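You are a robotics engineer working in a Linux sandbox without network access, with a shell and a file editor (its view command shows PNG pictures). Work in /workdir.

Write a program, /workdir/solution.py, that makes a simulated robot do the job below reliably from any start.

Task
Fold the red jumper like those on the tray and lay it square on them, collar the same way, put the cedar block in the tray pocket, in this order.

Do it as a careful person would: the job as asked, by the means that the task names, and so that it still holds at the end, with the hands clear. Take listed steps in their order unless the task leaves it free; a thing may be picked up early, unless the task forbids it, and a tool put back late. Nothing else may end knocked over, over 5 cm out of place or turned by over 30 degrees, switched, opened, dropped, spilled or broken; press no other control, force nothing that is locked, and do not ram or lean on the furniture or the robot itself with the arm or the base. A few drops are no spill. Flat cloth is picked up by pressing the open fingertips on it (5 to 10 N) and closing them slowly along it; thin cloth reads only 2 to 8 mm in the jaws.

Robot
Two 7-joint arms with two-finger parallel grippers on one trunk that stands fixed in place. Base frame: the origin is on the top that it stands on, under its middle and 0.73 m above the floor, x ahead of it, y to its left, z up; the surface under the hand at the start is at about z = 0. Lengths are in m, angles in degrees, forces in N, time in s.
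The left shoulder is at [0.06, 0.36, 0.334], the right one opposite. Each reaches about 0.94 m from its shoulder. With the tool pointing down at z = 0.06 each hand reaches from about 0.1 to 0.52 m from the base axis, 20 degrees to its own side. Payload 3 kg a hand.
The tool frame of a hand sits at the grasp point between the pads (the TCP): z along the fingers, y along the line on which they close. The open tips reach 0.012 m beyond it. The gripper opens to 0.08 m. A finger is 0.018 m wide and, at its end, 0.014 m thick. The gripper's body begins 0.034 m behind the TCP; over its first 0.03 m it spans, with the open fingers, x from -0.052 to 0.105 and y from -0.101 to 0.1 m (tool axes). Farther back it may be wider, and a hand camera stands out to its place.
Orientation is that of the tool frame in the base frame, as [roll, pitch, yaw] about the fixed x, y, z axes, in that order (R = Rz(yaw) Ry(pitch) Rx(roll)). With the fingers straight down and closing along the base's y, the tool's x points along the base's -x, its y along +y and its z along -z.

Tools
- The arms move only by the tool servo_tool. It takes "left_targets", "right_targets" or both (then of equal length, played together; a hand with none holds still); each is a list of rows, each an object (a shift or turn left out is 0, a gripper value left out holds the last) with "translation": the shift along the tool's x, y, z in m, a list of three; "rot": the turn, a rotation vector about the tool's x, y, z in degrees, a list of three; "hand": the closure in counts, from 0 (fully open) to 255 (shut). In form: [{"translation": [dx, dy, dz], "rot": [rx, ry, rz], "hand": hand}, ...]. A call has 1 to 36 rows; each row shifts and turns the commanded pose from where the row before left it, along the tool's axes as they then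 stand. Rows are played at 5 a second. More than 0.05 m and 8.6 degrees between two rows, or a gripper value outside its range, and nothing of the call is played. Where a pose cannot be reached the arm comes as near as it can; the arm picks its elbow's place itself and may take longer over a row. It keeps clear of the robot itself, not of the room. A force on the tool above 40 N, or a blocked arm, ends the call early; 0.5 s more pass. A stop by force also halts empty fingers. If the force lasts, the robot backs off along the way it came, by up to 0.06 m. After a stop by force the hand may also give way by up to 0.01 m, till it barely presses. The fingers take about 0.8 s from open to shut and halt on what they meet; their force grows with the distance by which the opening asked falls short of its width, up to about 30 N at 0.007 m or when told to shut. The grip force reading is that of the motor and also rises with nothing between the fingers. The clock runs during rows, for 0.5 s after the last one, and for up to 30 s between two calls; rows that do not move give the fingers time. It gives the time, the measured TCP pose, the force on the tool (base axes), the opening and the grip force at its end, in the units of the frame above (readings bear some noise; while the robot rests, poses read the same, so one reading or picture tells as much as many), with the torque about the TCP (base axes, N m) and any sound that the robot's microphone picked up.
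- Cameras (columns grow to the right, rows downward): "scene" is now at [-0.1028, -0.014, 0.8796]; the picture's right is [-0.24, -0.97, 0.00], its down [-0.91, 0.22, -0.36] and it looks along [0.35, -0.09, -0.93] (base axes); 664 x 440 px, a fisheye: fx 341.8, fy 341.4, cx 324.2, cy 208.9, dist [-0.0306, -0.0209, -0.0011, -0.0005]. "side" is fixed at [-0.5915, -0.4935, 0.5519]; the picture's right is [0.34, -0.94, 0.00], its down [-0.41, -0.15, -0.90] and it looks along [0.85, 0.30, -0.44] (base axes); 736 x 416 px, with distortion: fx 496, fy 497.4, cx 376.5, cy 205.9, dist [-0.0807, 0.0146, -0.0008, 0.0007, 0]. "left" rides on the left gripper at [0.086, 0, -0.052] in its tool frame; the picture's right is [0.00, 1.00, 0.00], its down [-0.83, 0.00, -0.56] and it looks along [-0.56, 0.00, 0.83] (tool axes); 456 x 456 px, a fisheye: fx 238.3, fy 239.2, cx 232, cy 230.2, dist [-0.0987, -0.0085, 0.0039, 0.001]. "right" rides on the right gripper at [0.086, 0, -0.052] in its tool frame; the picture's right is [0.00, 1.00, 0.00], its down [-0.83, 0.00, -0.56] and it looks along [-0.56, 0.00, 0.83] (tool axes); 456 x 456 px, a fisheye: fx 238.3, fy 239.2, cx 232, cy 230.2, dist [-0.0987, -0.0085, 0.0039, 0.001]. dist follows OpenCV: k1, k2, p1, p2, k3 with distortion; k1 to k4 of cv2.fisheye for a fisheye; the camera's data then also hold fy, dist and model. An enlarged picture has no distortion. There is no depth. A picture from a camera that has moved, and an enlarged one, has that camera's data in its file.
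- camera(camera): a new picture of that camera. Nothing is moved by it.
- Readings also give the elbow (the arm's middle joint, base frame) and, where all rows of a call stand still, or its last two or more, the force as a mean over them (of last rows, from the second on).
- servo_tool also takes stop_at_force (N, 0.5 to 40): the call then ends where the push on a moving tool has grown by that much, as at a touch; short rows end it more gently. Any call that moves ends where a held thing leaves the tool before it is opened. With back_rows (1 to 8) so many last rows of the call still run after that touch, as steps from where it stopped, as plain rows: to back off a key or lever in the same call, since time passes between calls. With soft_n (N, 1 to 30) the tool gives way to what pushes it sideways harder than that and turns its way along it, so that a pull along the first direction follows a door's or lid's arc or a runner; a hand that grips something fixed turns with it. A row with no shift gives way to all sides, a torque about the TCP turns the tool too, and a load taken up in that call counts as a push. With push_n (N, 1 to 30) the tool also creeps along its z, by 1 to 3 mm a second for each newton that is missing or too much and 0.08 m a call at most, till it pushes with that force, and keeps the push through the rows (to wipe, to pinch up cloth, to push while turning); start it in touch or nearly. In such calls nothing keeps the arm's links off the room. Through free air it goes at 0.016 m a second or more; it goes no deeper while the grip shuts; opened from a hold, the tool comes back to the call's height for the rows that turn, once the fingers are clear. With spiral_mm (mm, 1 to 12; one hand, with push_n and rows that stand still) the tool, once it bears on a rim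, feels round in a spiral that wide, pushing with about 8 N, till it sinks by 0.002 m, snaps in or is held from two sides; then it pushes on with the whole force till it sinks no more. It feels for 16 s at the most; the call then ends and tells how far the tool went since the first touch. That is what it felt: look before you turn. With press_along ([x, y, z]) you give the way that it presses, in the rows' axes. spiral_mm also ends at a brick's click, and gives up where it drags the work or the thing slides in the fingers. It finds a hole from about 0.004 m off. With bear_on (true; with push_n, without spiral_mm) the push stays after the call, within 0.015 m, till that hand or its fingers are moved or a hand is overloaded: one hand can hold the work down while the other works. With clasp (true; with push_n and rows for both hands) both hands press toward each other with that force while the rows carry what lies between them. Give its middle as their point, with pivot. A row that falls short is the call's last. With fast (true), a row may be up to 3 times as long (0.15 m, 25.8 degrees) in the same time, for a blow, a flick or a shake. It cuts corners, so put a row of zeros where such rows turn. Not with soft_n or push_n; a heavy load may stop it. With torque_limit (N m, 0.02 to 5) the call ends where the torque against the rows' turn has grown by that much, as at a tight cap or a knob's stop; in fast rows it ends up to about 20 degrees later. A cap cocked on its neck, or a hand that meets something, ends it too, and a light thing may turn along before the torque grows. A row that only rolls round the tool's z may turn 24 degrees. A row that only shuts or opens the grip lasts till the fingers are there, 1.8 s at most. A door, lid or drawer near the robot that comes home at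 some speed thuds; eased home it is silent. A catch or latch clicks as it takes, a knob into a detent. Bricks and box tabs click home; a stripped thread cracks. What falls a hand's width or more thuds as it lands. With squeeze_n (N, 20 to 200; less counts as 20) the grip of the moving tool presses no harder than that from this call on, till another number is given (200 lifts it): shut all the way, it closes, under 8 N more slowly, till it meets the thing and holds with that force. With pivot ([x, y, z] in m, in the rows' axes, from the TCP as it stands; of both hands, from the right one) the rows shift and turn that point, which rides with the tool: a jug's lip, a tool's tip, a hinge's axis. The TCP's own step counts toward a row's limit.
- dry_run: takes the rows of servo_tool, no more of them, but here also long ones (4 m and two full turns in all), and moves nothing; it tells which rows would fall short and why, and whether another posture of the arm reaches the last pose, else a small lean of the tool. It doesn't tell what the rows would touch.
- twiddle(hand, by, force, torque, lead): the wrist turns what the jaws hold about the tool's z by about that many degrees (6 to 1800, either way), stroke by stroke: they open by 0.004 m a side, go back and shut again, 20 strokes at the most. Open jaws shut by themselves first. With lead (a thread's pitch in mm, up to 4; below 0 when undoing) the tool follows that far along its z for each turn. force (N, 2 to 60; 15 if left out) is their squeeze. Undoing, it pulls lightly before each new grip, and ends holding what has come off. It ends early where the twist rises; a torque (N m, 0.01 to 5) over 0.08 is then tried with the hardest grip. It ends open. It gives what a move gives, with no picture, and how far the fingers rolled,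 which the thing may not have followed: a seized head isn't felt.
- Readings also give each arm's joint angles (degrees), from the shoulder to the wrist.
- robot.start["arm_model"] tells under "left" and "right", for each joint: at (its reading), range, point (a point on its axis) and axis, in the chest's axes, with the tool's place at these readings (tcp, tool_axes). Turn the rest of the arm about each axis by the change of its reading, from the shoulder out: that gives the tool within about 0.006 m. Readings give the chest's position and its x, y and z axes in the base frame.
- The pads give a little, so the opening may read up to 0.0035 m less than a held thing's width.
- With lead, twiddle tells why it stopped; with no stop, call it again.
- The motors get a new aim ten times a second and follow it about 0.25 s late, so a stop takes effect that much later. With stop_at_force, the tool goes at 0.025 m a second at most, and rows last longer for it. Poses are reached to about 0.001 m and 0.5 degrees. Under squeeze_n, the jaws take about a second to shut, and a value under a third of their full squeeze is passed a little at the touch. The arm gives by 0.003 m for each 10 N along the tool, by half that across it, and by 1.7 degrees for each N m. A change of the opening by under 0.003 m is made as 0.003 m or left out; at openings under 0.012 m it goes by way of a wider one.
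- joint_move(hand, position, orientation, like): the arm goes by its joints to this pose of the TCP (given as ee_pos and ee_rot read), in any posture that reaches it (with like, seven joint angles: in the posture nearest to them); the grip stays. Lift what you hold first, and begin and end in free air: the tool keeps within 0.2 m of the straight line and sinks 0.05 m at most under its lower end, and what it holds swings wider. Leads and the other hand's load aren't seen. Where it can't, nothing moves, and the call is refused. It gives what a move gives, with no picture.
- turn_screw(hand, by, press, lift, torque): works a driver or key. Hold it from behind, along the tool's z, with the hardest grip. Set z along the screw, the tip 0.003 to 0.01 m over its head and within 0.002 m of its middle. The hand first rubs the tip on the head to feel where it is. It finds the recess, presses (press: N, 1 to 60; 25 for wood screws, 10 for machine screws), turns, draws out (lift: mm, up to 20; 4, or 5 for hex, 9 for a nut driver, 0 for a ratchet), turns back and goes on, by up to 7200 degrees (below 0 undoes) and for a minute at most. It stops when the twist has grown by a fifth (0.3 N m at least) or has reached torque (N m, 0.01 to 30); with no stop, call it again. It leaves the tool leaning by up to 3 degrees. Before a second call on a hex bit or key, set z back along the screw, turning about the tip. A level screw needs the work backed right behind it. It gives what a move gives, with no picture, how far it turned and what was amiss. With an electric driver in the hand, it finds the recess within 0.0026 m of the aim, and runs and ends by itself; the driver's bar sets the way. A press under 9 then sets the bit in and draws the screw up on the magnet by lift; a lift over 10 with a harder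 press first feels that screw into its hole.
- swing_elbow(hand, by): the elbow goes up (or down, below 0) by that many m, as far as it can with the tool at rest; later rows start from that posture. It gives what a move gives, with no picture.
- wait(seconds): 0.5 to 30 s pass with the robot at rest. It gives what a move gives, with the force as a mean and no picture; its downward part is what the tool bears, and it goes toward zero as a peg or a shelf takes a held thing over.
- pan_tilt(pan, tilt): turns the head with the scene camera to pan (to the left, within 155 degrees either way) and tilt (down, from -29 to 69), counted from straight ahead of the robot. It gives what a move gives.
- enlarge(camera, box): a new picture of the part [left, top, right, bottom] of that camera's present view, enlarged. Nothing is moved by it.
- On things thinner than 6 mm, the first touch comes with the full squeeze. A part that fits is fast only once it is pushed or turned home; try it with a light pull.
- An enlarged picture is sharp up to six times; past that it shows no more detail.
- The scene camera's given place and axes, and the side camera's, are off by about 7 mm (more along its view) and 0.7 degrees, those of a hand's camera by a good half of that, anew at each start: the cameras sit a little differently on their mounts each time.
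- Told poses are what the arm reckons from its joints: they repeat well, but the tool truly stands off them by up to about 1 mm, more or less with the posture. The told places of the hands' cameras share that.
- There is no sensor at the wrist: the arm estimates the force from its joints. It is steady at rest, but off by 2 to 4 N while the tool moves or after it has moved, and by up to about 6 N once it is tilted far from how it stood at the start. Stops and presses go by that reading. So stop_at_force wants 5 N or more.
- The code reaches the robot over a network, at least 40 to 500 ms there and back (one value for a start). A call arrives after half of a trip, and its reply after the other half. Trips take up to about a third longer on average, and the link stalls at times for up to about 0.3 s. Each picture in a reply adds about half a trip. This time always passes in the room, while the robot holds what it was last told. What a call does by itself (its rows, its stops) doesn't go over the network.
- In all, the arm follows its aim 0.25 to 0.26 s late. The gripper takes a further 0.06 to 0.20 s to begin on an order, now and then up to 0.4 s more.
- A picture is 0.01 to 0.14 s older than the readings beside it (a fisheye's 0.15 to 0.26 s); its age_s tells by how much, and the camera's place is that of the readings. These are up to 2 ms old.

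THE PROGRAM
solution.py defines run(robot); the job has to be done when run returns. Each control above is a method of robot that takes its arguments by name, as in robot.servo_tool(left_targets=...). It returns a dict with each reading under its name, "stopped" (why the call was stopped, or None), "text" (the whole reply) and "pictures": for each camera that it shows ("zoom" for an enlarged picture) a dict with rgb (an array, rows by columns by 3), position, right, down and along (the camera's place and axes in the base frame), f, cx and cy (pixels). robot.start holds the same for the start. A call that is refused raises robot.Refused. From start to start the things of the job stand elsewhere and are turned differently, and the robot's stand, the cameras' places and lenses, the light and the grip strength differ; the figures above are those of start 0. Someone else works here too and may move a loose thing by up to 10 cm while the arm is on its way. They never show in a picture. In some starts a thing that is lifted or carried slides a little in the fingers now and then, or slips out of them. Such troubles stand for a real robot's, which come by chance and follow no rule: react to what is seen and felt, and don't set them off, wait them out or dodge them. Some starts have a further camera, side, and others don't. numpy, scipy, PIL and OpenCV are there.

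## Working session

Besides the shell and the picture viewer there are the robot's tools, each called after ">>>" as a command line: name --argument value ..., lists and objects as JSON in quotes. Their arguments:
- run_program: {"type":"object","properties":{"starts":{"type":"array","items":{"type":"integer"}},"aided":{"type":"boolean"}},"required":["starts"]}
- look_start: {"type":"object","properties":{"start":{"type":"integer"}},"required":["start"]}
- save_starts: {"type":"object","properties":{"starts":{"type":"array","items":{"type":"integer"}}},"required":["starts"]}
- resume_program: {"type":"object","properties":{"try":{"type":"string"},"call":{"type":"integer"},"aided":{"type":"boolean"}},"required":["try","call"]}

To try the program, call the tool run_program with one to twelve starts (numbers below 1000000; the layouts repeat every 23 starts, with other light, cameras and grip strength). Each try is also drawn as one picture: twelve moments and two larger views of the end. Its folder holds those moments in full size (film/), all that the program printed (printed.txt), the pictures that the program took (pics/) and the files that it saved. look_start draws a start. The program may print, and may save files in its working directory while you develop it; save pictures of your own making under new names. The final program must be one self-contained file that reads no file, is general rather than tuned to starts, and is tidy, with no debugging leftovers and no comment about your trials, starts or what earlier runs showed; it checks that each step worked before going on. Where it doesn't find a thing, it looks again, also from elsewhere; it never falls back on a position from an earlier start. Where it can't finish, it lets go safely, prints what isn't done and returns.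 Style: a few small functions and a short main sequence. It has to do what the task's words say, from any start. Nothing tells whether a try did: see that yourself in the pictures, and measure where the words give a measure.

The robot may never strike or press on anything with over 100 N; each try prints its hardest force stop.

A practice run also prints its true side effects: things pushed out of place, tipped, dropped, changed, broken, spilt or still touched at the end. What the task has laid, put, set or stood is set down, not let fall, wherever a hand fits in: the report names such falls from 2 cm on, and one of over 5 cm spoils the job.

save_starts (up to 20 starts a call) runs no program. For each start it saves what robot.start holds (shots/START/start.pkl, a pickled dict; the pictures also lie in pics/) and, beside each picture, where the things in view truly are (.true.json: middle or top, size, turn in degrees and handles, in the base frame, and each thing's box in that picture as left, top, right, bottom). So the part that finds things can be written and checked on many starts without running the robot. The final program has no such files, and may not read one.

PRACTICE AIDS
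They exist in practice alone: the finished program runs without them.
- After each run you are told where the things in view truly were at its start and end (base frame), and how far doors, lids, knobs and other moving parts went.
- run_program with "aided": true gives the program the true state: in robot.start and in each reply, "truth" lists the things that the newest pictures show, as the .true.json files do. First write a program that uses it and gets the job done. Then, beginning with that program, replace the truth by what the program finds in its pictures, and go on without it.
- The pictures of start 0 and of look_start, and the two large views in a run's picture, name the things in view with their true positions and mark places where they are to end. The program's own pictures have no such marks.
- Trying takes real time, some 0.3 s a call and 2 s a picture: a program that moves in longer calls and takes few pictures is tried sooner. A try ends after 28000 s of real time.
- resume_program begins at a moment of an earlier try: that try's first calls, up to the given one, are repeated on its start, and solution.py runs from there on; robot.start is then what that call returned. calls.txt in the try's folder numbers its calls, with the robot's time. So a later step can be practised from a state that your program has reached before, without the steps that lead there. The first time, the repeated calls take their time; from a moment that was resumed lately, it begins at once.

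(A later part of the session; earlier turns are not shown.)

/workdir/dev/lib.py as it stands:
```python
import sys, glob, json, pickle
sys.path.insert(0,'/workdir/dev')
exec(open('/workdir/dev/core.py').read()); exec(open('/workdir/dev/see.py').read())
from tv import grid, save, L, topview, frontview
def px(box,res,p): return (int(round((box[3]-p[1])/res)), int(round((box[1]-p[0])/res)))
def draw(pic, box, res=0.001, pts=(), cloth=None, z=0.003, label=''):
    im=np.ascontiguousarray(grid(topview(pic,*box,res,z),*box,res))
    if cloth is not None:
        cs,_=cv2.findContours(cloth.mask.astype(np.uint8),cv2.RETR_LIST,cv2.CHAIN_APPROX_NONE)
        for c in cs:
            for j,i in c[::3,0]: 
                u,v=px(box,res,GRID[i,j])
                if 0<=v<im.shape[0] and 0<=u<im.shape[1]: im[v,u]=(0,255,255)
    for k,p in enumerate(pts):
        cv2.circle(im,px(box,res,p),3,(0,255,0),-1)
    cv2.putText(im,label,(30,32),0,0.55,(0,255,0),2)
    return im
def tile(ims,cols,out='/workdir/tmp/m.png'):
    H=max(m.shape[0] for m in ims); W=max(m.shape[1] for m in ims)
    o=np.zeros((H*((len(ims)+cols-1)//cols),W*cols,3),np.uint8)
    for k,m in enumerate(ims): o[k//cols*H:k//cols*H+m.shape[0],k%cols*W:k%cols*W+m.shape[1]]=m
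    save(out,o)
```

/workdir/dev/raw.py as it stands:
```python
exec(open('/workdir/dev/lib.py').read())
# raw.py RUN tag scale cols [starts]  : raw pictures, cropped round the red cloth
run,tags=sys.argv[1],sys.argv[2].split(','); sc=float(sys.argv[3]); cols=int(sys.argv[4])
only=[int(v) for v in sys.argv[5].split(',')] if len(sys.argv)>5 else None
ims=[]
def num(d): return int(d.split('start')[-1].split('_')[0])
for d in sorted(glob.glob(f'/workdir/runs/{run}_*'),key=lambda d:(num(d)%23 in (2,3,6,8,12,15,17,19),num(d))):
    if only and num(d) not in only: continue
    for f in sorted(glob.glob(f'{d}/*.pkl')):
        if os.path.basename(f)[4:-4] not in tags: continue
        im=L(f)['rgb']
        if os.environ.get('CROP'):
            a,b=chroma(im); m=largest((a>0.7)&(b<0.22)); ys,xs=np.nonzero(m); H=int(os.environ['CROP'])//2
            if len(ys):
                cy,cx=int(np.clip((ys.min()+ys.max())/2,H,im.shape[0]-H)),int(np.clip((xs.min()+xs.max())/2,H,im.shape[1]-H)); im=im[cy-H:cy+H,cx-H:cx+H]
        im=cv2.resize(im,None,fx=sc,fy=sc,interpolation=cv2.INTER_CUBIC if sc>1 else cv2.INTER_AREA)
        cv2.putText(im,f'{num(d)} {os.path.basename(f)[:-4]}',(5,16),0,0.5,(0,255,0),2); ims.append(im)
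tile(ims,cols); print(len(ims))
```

View /workdir/tmp/m.png

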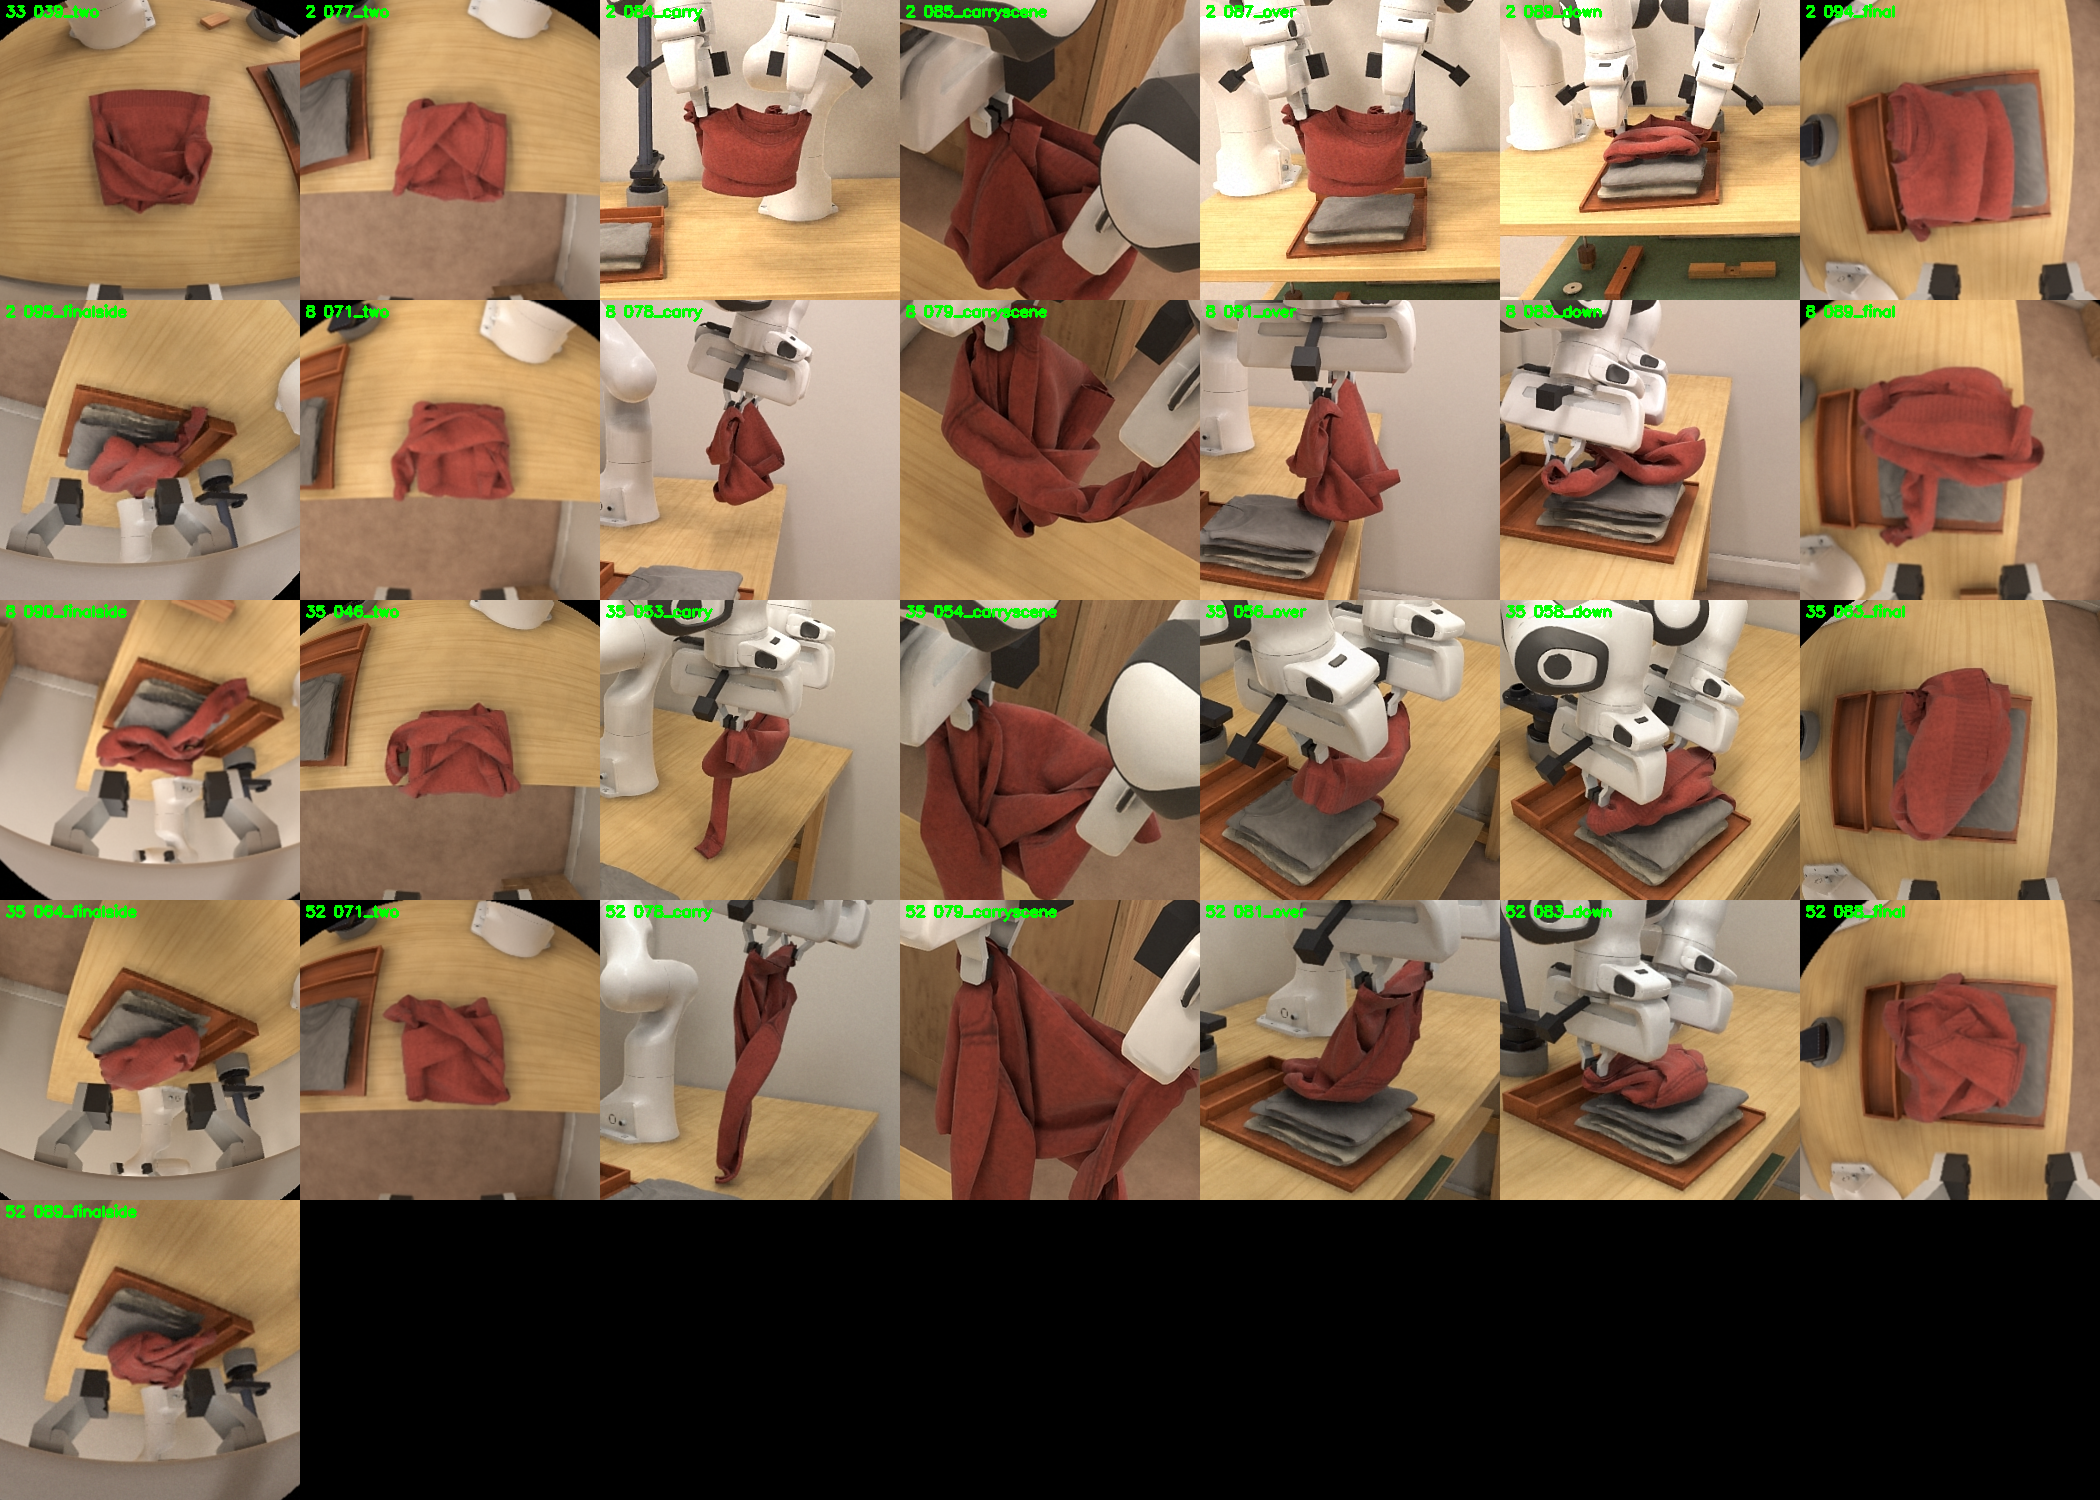

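```bash
cd /workdir && for s in 2 8 35 52; do echo "## $s"; grep -A200 "^survey\|^frame" runs/017_start$s/log.txt | grep -v "joint_move\|real [0-9]* sim [0-9.]* *$" | sed 's/ q \[.*//' | cut -c1-170 | grep -v "0.03[0-9]*$" | head -75; done
```

```text
## 2
survey [0.324 0.235] turn -6.954 length 0.13 0.167 wide 0.224
    near [0.472 0.315 0.018] [-97.  -1. -10.] F [-0.8, -0.1, 7.4] w 0.003
    far [0.448 0.123 0.017] [83.  1. 10.] F [-1.2, 0.2, 5.5] w 0.0
MISSED ['far']
    far [0.448 0.123 0.017] [83.  1. 10.] F [-1.5, 0.9, 6.4] w 0.0028
    near [0.47  0.316 0.028] [-97.  -1. -10.] F [0.4, -0.6, 2.6] w 0.003
    far [0.446 0.12  0.027] [83.  1. 10.] F [0.0, 0.5, -1.1] w 0.0023
    T [[0.303, -0.072, 0.062], [0.269, 0.592, 0.008], [0.428, 0.417, 0.001], [0.445, 0.1, 0.002]] [0.481, 0.262, -0.011] 0.51 0.082
    near [0.469 0.316 0.028] [-97.  -1. -10.] F [0.6, -0.5, 2.3] w 0.0299
    near [0.47  0.317 0.12 ] [-97.  -1. -10.] F [1.4, 0.2, -1.2] w 0.0299
    near [0.456 0.227 0.342] [  0. -20.  -0.] F [-0.7, -1.1, -0.1] w 0.0299
    T [[0.303, -0.072, 0.062], [0.269, 0.592, 0.008], [0.427, 0.418, 0.001], [0.445, 0.1, 0.002]] [0.481, 0.262, -0.012] 0.51 0.082
    near [0.36 0.68 0.22] [90.  0.  0.] F [-0.7, -1.5, -0.5] w 0.0299
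cuff far [ 0.287 -0.075] [0.154 0.988] 0.057
    far [ 0.287 -0.074  0.076] [81.  0.  0.] F [0.4, -0.8, 0.0] w 0.0504
    far [ 0.287 -0.074  0.068] [81.  0.  0.] F [1.1, -0.2, 1.6] w 0.0504
    far [ 0.287 -0.074  0.069] [81.  0.  0.] F [-0.6, 0.0, 0.5] w 0.0051
    far [0.305 0.304 0.19 ] [153. -35.   0.] F [1.2, -0.4, 0.2] w 0.0051
    T [[0.298, 0.308, 0.186], [0.269, 0.592, 0.008], [0.427, 0.418, 0.001], [0.436, 0.204, 0.031]] [0.481, 0.261, -0.011] 0.39 0.205
    far [0.472 0.289 0.037] [201.   0.   0.] F [0.3, 1.1, -0.4] w 0.0051
    T [[0.466, 0.288, 0.03], [0.269, 0.592, 0.008], [0.427, 0.418, 0.001], [0.439, 0.197, 0.028]] [0.481, 0.261, -0.011] 0.38 0.047
    far [0.472 0.289 0.037] [201.   0.   0.] F [0.4, 1.1, -0.4] w 0.0299
    far [0.471 0.287 0.127] [201.   0.   0.] F [1.2, 0.1, -0.9] w 0.0299
    far [ 0.42 -0.12  0.22] [90.  0. 30.] F [0.0, 0.3, -0.2] w 0.0299
cuff near [0.252 0.578] [ 0.414 -0.91 ] 0
    near [0.253 0.579 0.109] [114.   2. -17.] F [1.0, -1.9, 0.9] w 0.0299
    near [0.252 0.578 0.019] [114.   6. -12.] F [0.6, -1.7, 0.1] w 0.0499
    near [0.253 0.576 0.014] [114.   6. -12.] F [-1.2, -1.8, 6.7] w 0.0499
    near [0.253 0.576 0.015] [114.   6. -12.] F [-0.3, -1.5, 0.5] w 0.0048
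    near [0.291 0.175 0.188] [ 42. -50.   0.] F [1.2, 0.8, 1.1] w 0.0046
    T [[0.469, 0.281, 0.024], [0.292, 0.181, 0.178], [0.418, 0.246, 0.039], [0.44, 0.195, 0.028]] [0.482, 0.262, -0.01] 0.22 0.2
    near [0.454 0.149 0.036] [-6.  0.  0.] F [-0.7, -0.4, -0.5] w 0.0046
    T [[0.469, 0.281, 0.024], [0.463, 0.147, 0.031], [0.42, 0.245, 0.029], [0.441, 0.194, 0.027]] [0.482, 0.262, -0.01] 0.21 0.058
    T [[0.469, 0.281, 0.024], [0.467, 0.131, 0.005], [0.419, 0.245, 0.03], [0.44, 0.194, 0.027]] [0.482, 0.262, -0.01] 0.21 0.058
package 0.154 -0.009 0.007 0.185
    far [0.445 0.153 0.122] [83. -5. 11.] F [0.6, -0.3, 0.2] w 0.0299
    near [0.464 0.3   0.032] [-97.  -7.  -9.] F [1.2, 0.4, 2.6] w 0.0545
    far [0.446 0.154 0.032] [83. -5. 11.] F [0.7, -0.3, -0.2] w 0.055
    near [0.463 0.3   0.028] [-97.  -7.  -9.] F [0.5, 0.6, 2.7] w 0.0545
    far [0.445 0.156 0.022] [83. -5. 11.] F [0.4, -0.6, 0.7] w 0.055
    near [0.463 0.3   0.029] [-97.  -7.  -9.] F [0.4, 0.5, 3.2] w 0.0037
    far [0.445 0.156 0.022] [83. -5. 11.] F [0.1, 0.3, 2.3] w 0.0055
    near [0.413 0.304 0.29 ] [-97.  -1. -10.] F [0.7, -2.3, -2.5] w 0.0037
    far [0.395 0.159 0.288] [83.  1. 10.] F [0.6, 0.7, -1.0] w 0.0055
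    T [[0.414, 0.278, 0.294], [0.415, 0.134, 0.288], [0.392, 0.249, 0.266], [0.394, 0.193, 0.284]] [0.438, 0.26, 0.285] 0.12 0.301
    near [0.396 0.048 0.244] [-84.   1. -10.] F [2.3, -0.4, 0.5] w 0.0037
    far [ 0.411 -0.099  0.244] [96. -1. 10.] F [-0.2, 0.9, -1.4] w 0.0053
    T [[0.402, 0.022, 0.248], [0.436, -0.12, 0.244], [0.385, -0.011, 0.22], [0.402, -0.066, 0.239]] [0.428, 0.01, 0.24] 0.12 0.257
    near [0.25  0.031 0.099] [-84.  -6. -20.] F [1.8, -0.7, 1.4] w 0.0035
    far [ 0.265 -0.114  0.1  ] [96. -9. -0.] F [0.7, 1.4, 1.3] w 0.0053
    T [[0.246, 0.003, 0.109], [0.29, -0.134, 0.1], [0.233, -0.025, 0.084], [0.251, -0.085, 0.092]] [0.269, -0.006, 0.107] 0.17 0.121
    T [[0.206, -0.002, 0.056], [0.218, -0.184, 0.004], [0.221, -0.023, 0.063], [0.225, -0.086, 0.065]] [0.221, -0.008, 0.086] 0.21 0.106
## 8
survey [0.259 0.205] turn -4.307 length 0.161 0.154 wide 0.261
    near [0.411 0.292 0.018] [-94.  -1. -10.] F [1.2, -1.4, 6.5] w 0.0042
    far [0.397 0.098 0.016] [86.  1. 10.] F [-1.3, -0.9, 5.5] w 0.0029
    near [0.4   0.292 0.028] [-94.  -1. -10.] F [-0.6, -1.8, 0.8] w 0.0038
    far [0.386 0.096 0.028] [86.  1. 10.] F [0.9, -1.1, 0.1] w 0.0026
    T [[0.228, -0.083, 0.065], [0.203, 0.573, 0.005], [0.318, 0.373, 0.013], [0.369, 0.148, 0.001]] [0.391, 0.256, 0.005] 0.48 0.076
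    near [0.4   0.292 0.028] [-94.  -1. -10.] F [-0.2, -1.8, 0.6] w 0.0298
    far [0.386 0.096 0.028] [86.  1. 10.] F [1.2, -1.1, -0.1] w 0.0298
    near [0.401 0.292 0.12 ] [-94.  -1. -10.] F [1.0, -2.0, -1.5] w 0.0298
    far [0.386 0.098 0.12 ] [86.  1. 10.] F [0.4, -0.5, 0.0] w 0.0298
    far [ 0.419 -0.12   0.22 ] [90.  0. 30.] F [1.3, -0.6, 0.6] w 0.0298
    near [0.392 0.2   0.342] [  0. -20.  -0.] F [-0.4, -1.1, -1.0] w 0.0298
    T [[0.228, -0.083, 0.065], [0.203, 0.573, 0.005], [0.315, 0.374, 0.013], [0.368, 0.148, 0.001]] [0.391, 0.256, 0.004] 0.49 0.076
    near [0.36 0.68 0.22] [90.  0.  0.] F [1.0, -3.1, -0.8] w 0.0298
cuff far [ 0.24  -0.082] [0.411 0.912] 0.057
    far [ 0.24  -0.083  0.166] [66. -1. -1.] F [0.2, -0.6, 0.4] w 0.0298
    far [ 0.241 -0.082  0.076] [66. -0. -1.] F [0.3, 0.0, -0.2] w 0.0496
    far [ 0.241 -0.082  0.067] [66. -0. -1.] F [0.1, -1.1, 1.3] w 0.0499
    far [ 0.24  -0.083  0.07 ] [66. -0. -1.] F [-0.3, -0.4, 0.8] w 0.0054
    far [0.235 0.272 0.19 ] [138. -35.   0.] F [1.6, 0.1, 0.2] w 0.0051
    T [[0.233, 0.27, 0.187], [0.203, 0.573, 0.005], [0.314, 0.374, 0.013], [0.365, 0.155, 0.017]] [0.39, 0.256, 0.004] 0.35 0.204
    far [0.404 0.265 0.038] [186.   0.   0.] F [1.1, -0.8, -0.9] w 0.0051
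    T [[0.407, 0.264, 0.034], [0.203, 0.573, 0.005], [0.315, 0.374, 0.013], [0.366, 0.149, 0.01]] [0.39, 0.256, 0.004] 0.34 0.054
cuff near [0.193 0.552] [ 0.455 -0.89 ] 0
    near [0.192 0.552 0.109] [117.   9. -33.] F [-0.4, 0.2, 0.3] w 0.0298
    near [0.193 0.552 0.019] [117.  14. -27.] F [-1.7, -1.3, 0.0] w 0.0496
    near [0.194 0.551 0.015] [117.  14. -27.] F [-2.5, 0.1, 7.5] w 0.0496
    near [0.194 0.55  0.015] [117.  14. -27.] F [-2.1, -1.0, 8.2] w 0.0064
    near [0.229 0.142 0.186] [ 45. -50.   0.] F [1.9, -0.7, -0.5] w 0.0061
    T [[0.408, 0.257, 0.023], [0.24, 0.153, 0.176], [0.317, 0.251, 0.066], [0.366, 0.148, 0.009]] [0.39, 0.256, 0.004] 0.22 0.199
    near [0.394 0.124 0.036] [-3.  0.  0.] F [-0.8, 0.7, 0.6] w 0.0048
    T [[0.408, 0.258, 0.023], [0.41, 0.122, 0.038], [0.323, 0.252, 0.05], [0.366, 0.148, 0.007]] [0.39, 0.256, 0.004] 0.22 0.069
    near [0.394 0.124 0.036] [-3.  0.  0.] F [-0.8, 0.6, 0.5] w 0.0298
    near [0.395 0.125 0.127] [-3.  0.  0.] F [-0.4, -1.4, -0.6] w 0.0298
    near [0.412 0.199 0.342] [  0. -20.  -0.] F [-1.3, -1.2, -1.2] w 0.0298
    T [[0.408, 0.258, 0.023], [0.414, 0.108, 0.005], [0.323, 0.252, 0.05], [0.366, 0.148, 0.008]] [0.39, 0.256, 0.004] 0.22 0.069
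package 0.154 -0.012 0.011 0.206
    near [0.396 0.28  0.122] [-94.  -7. -10.] F [0.2, -1.6, -0.2] w 0.0298
    near [0.396 0.279 0.032] [-94.  -7. -10.] F [-0.6, 0.7, 0.2] w 0.055
    far [0.385 0.133 0.033] [86. -5. 10.] F [0.0, -0.4, 0.5] w 0.055
    near [0.395 0.278 0.023] [-94.  -7. -10.] F [0.2, -0.3, 2.0] w 0.055
    far [0.384 0.134 0.025] [86. -5. 10.] F [1.1, -0.3, 0.9] w 0.055
    near [0.395 0.278 0.024] [-94.  -7. -10.] F [-0.9, -1.1, 1.6] w 0.0083
    far [0.384 0.134 0.025] [86. -5. 10.] F [1.2, -0.1, 0.5] w 0.0032
    near [0.345 0.283 0.289] [-94. -18. -10.] F [-1.0, -0.3, -2.3] w 0.0077
    far [0.335 0.134 0.29 ] [ 86. -17.  10.] F [2.2, -0.5, -0.2] w 0.0032
    T [[0.36, 0.267, 0.308], [0.354, 0.115, 0.264], [0.299, 0.251, 0.226], [0.406, 0.212, 0.124]] [0.344, 0.261, 0.26] 0.14 0.308
    near [ 0.379 -0.054  0.247] [-92.  -0. -10.] F [-0.6, -1.8, -0.7] w 0.0077
    far [ 0.374 -0.202  0.247] [88.  0. 10.] F [0.1, -0.2, 0.3] w 0.0032
    T [[0.389, -0.07, 0.268], [0.399, -0.222, 0.227], [0.342, -0.088, 0.176], [0.45, -0.124, 0.074]] [0.386, -0.076, 0.216] 0.14 0.268
    near [ 0.23  -0.05   0.098] [-92.  -8. -50.] F [0.8, -1.5, 2.3] w 0.0077
    far [ 0.224 -0.197  0.098] [ 88.  -7. -30.] F [-0.7, -1.3, 0.7] w 0.0032
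    T [[0.243, -0.048, 0.124], [0.246, -0.228, 0.095], [0.245, -0.086, 0.058], [0.406, -0.103, 0.115]] [0.246, -0.082, 0.095] 0.2 0.126
    T [[0.184, -0.094, 0.028], [0.21, -0.277, 0.002], [0.246, -0.085, 0.058], [0.408, -0.1, 0.111]] [0.248, -0.08, 0.091] 0.24 0.118
## 35
frame [0.32  0.233]
    far [0.294 0.298 0.191] [162. -35.   0.] F [-2.0, -2.0, -0.8] w 0.0034
    T [[0.308, 0.297, 0.18], [0.23, 0.568, 0.044], [0.421, 0.399, 0.001], [0.4, 0.181, 0.042]] [0.476, 0.236, -0.004] 0.39 0.206
    far [0.46  0.303 0.038] [210.   1.   1.] F [-0.5, -1.2, 2.9] w 0.0034
    T [[0.473, 0.317, 0.038], [0.23, 0.568, 0.044], [0.421, 0.399, 0.001], [0.409, 0.198, 0.038]] [0.476, 0.236, -0.004] 0.35 0.067
    near [0.294 0.168 0.189] [-154.  -50.    0.] F [0.7, 0.2, 0.4] w 0.0025
    T [[0.478, 0.313, 0.019], [0.285, 0.168, 0.181], [0.404, 0.304, 0.046], [0.409, 0.196, 0.037]] [0.477, 0.236, -0.004] 0.23 0.205
    near [0.46  0.162 0.037] [-170.    0.    0.] F [-0.4, -0.2, 1.0] w 0.0025
    T [[0.478, 0.316, 0.014], [0.46, 0.162, 0.026], [0.404, 0.312, 0.043], [0.412, 0.197, 0.034]] [0.476, 0.236, -0.005] 0.21 0.062
    T [[0.478, 0.316, 0.014], [0.459, 0.13, 0.002], [0.404, 0.311, 0.043], [0.412, 0.198, 0.034]] [0.476, 0.236, -0.005] 0.23 0.063
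package 0.166 0.016 -0.011 0.22
    near [0.453 0.296 0.032] [-90.  -6. -10.] F [-0.1, 0.1, 0.6] w 0.0748
    far [0.454 0.148 0.032] [90. -6. 10.] F [-2.0, -1.1, 3.4] w 0.0752
    near [0.452 0.295 0.026] [-90.  -6. -10.] F [0.2, -0.1, 2.2] w 0.0748
    far [0.453 0.149 0.028] [90. -6. 10.] F [-1.5, 0.3, 2.9] w 0.0752
    near [0.451 0.296 0.026] [-90.  -6. -10.] F [0.0, 0.6, 1.2] w 0.0063
    far [0.453 0.149 0.028] [90. -6. 10.] F [-1.5, 0.2, 2.8] w 0.0038
    near [0.402 0.296 0.29 ] [-90.  -2. -10.] F [0.0, 0.0, -1.5] w 0.0062
    far [0.402 0.148 0.29 ] [90. -2. 10.] F [-0.7, 1.5, 0.1] w 0.0038
    T [[0.413, 0.307, 0.291], [0.36, 0.176, 0.008], [0.38, 0.315, 0.217], [0.371, 0.191, 0.253]] [0.449, 0.22, 0.252] 0.15 0.303
    near [ 0.404 -0.008  0.23 ] [-95.  -1. -10.] F [0.1, -0.3, 0.0] w 0.0062
    far [ 0.39  -0.156  0.23 ] [85.  1. 10.] F [-1.1, 0.0, 0.1] w 0.0038
    T [[0.416, 0.002, 0.231], [0.379, 0.031, 0.002], [0.39, 0.013, 0.146], [0.363, -0.112, 0.194]] [0.443, -0.089, 0.19] 0.17 0.243
    near [0.272 0.002 0.098] [-95.  -6. -32.] F [1.0, -0.5, -0.4] w 0.0062
    far [ 0.259 -0.146  0.099] [ 85.  -4. -13.] F [-2.3, 1.8, 4.4] w 0.0038
    T [[0.283, 0.012, 0.095], [0.379, 0.031, 0.002], [0.353, 0.028, 0.086], [0.253, -0.098, 0.064]] [0.288, -0.084, 0.104] 0.16 0.122
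    T [[0.266, 0.018, 0.089], [0.379, 0.031, 0.002], [0.357, 0.029, 0.084], [0.254, -0.092, 0.058]] [0.289, -0.081, 0.106] 0.17 0.123
## 52
survey [0.306 0.213] turn -3.035 length 0.166 0.163 wide 0.261
    near [0.465 0.302 0.018] [-93.  -1. -10.] F [0.8, -0.1, 7.5] w 0.0043
    far [0.453 0.108 0.017] [87.  1. 10.] F [-0.8, -0.7, 4.0] w 0.0026
    near [0.444 0.303 0.027] [-93.  -1. -10.] F [-0.8, -1.1, 0.4] w 0.004
    far [0.436 0.107 0.028] [87.  1. 10.] F [0.8, -2.9, 3.7] w 0.0025
    T [[0.288, -0.089, 0.059], [0.263, 0.571, 0.002], [0.356, 0.373, 0.022], [0.403, 0.14, 0.001]] [0.436, 0.257, 0.008] 0.49 0.083
    near [0.444 0.304 0.027] [-93.  -1. -10.] F [0.5, -0.5, 0.0] w 0.0299
    T [[0.288, -0.089, 0.059], [0.263, 0.571, 0.002], [0.352, 0.373, 0.021], [0.403, 0.139, 0.001]] [0.435, 0.257, 0.009] 0.49 0.083
cuff far [ 0.283 -0.086] [0.182 0.983] 0.057
    far [ 0.283 -0.085  0.076] [80.  0.  0.] F [0.4, -1.0, 3.3] w 0.0495
    far [ 0.283 -0.086  0.074] [80.  0.  0.] F [0.0, -1.6, 3.1] w 0.0495
    far [ 0.283 -0.086  0.074] [80.  0.  0.] F [0.1, -1.4, 3.1] w 0.0049
    far [0.282 0.279 0.189] [123. -35.   0.] F [-0.2, -0.8, 0.2] w 0.0049
    T [[0.271, 0.276, 0.174], [0.263, 0.571, 0.002], [0.351, 0.373, 0.02], [0.401, 0.153, 0.025]] [0.435, 0.257, 0.009] 0.35 0.202
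    far [0.31  0.272 0.044] [152.   0.   0.] F [-0.5, -1.8, 1.2] w 0.0048
    T [[0.313, 0.27, 0.025], [0.263, 0.571, 0.002], [0.352, 0.373, 0.02], [0.401, 0.143, 0.016]] [0.435, 0.257, 0.009] 0.36 0.054
    far [0.31  0.272 0.044] [152.   0.   0.] F [-0.7, -1.7, 1.4] w 0.0298
    far [0.309 0.272 0.131] [152.   0.   0.] F [-0.6, -1.6, 1.3] w 0.0298
    far [ 0.42 -0.12  0.22] [90.  0. 30.] F [0.0, -0.7, 0.9] w 0.0298
cuff near [0.249 0.55 ] [ 0.399 -0.917] 0
    near [0.249 0.551 0.019] [114.   9. -21.] F [-0.5, 1.5, 1.6] w 0.0501
    near [0.249 0.551 0.017] [114.   9. -21.] F [-1.0, 0.8, 6.6] w 0.0498
    near [0.25  0.551 0.017] [114.   9. -21.] F [-1.5, 1.4, 20.1] w 0.0049
    near [0.276 0.149 0.189] [ 70. -50.   0.] F [-0.7, 2.2, -0.6] w 0.0049
    T [[0.308, 0.263, 0.015], [0.269, 0.166, 0.176], [0.354, 0.253, 0.061], [0.401, 0.143, 0.015]] [0.435, 0.256, 0.008] 0.24 0.2
    near [0.304 0.153 0.042] [42. -1.  1.] F [0.7, -0.2, 0.2] w 0.0048
    T [[0.308, 0.264, 0.014], [0.317, 0.166, 0.027], [0.353, 0.251, 0.047], [0.4, 0.141, 0.012]] [0.435, 0.257, 0.008] 0.24 0.056
    near [0.303 0.153 0.042] [42. -1.  1.] F [0.5, 0.0, 0.2] w 0.0298
    near [0.303 0.153 0.132] [42. -4.  3.] F [-0.1, 0.4, -0.2] w 0.0298
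    near [0.459 0.208 0.341] [  0. -20.  -0.] F [0.6, -1.4, -0.9] w 0.0298
    T [[0.308, 0.264, 0.014], [0.314, 0.163, 0.033], [0.352, 0.251, 0.047], [0.401, 0.141, 0.011]] [0.435, 0.257, 0.008] 0.24 0.058
package 0.14 -0.032 0.024 0.173
    near [0.428 0.304 0.122] [-93.  -7. -10.] F [0.2, -1.3, -0.6] w 0.0298
    far [0.42  0.157 0.122] [87. -5. 10.] F [-1.6, -2.1, 1.8] w 0.0298
    near [0.428 0.305 0.032] [-93.  -7. -10.] F [-0.8, -0.8, -0.1] w 0.0549
    far [0.421 0.158 0.032] [87. -5. 10.] F [-1.3, -2.0, 1.1] w 0.0549
    near [0.427 0.304 0.023] [-93.  -7. -10.] F [0.0, -0.9, 2.7] w 0.0549
    far [0.42  0.158 0.027] [87. -5. 10.] F [0.4, -2.2, 1.0] w 0.0549
    near [0.427 0.303 0.023] [-93.  -7. -10.] F [-1.4, -0.7, 2.9] w 0.0081
    far [0.42  0.158 0.027] [87. -5. 10.] F [1.5, -2.6, 1.5] w 0.0042
    near [0.376 0.306 0.399] [-93. -18. -10.] F [-0.4, -1.2, -2.5] w 0.0075
    far [0.369 0.158 0.4  ] [ 87. -17.  10.] F [0.1, 0.2, -0.8] w 0.0042
    T [[0.315, 0.171, 0.004], [0.328, 0.212, 0.065], [0.326, 0.269, 0.345], [0.377, 0.169, 0.259]] [0.378, 0.261, 0.38] 0.11 0.416
    near [0.42  0.028 0.243] [-94.  -1. -10.] F [-0.8, -0.9, -0.5] w 0.0072
    far [ 0.41  -0.119  0.241] [86.  1. 10.] F [0.3, 0.0, 1.5] w 0.004
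    T [[0.299, 0.074, 0.036], [0.279, 0.019, 0.069], [0.367, 0.0, 0.186], [0.385, -0.044, 0.068]] [0.424, -0.016, 0.221] 0.2 0.257
    near [0.264 0.038 0.099] [-94.  -6. -25.] F [0.2, -0.2, 2.3] w 0.0073
    far [ 0.255 -0.109  0.1  ] [86. -4. -5.] F [0.2, -1.4, 2.3] w 0.0042
    T [[0.297, 0.077, 0.038], [0.281, 0.018, 0.062], [0.274, -0.008, 0.07], [0.383, -0.041, 0.067]] [0.269, -0.012, 0.097] 0.16 0.112
    T [[0.297, 0.075, 0.036], [0.28, 0.019, 0.066], [0.274, -0.009, 0.073], [0.383, -0.039, 0.064]] [0.247, -0.012, 0.092] 0.2 0.111
```

```bash
cd /workdir && CROP=460 python3 dev/raw.py 017 peel,one 0.8 6 33,2,8,35,52,24,28
```

```text
15
```

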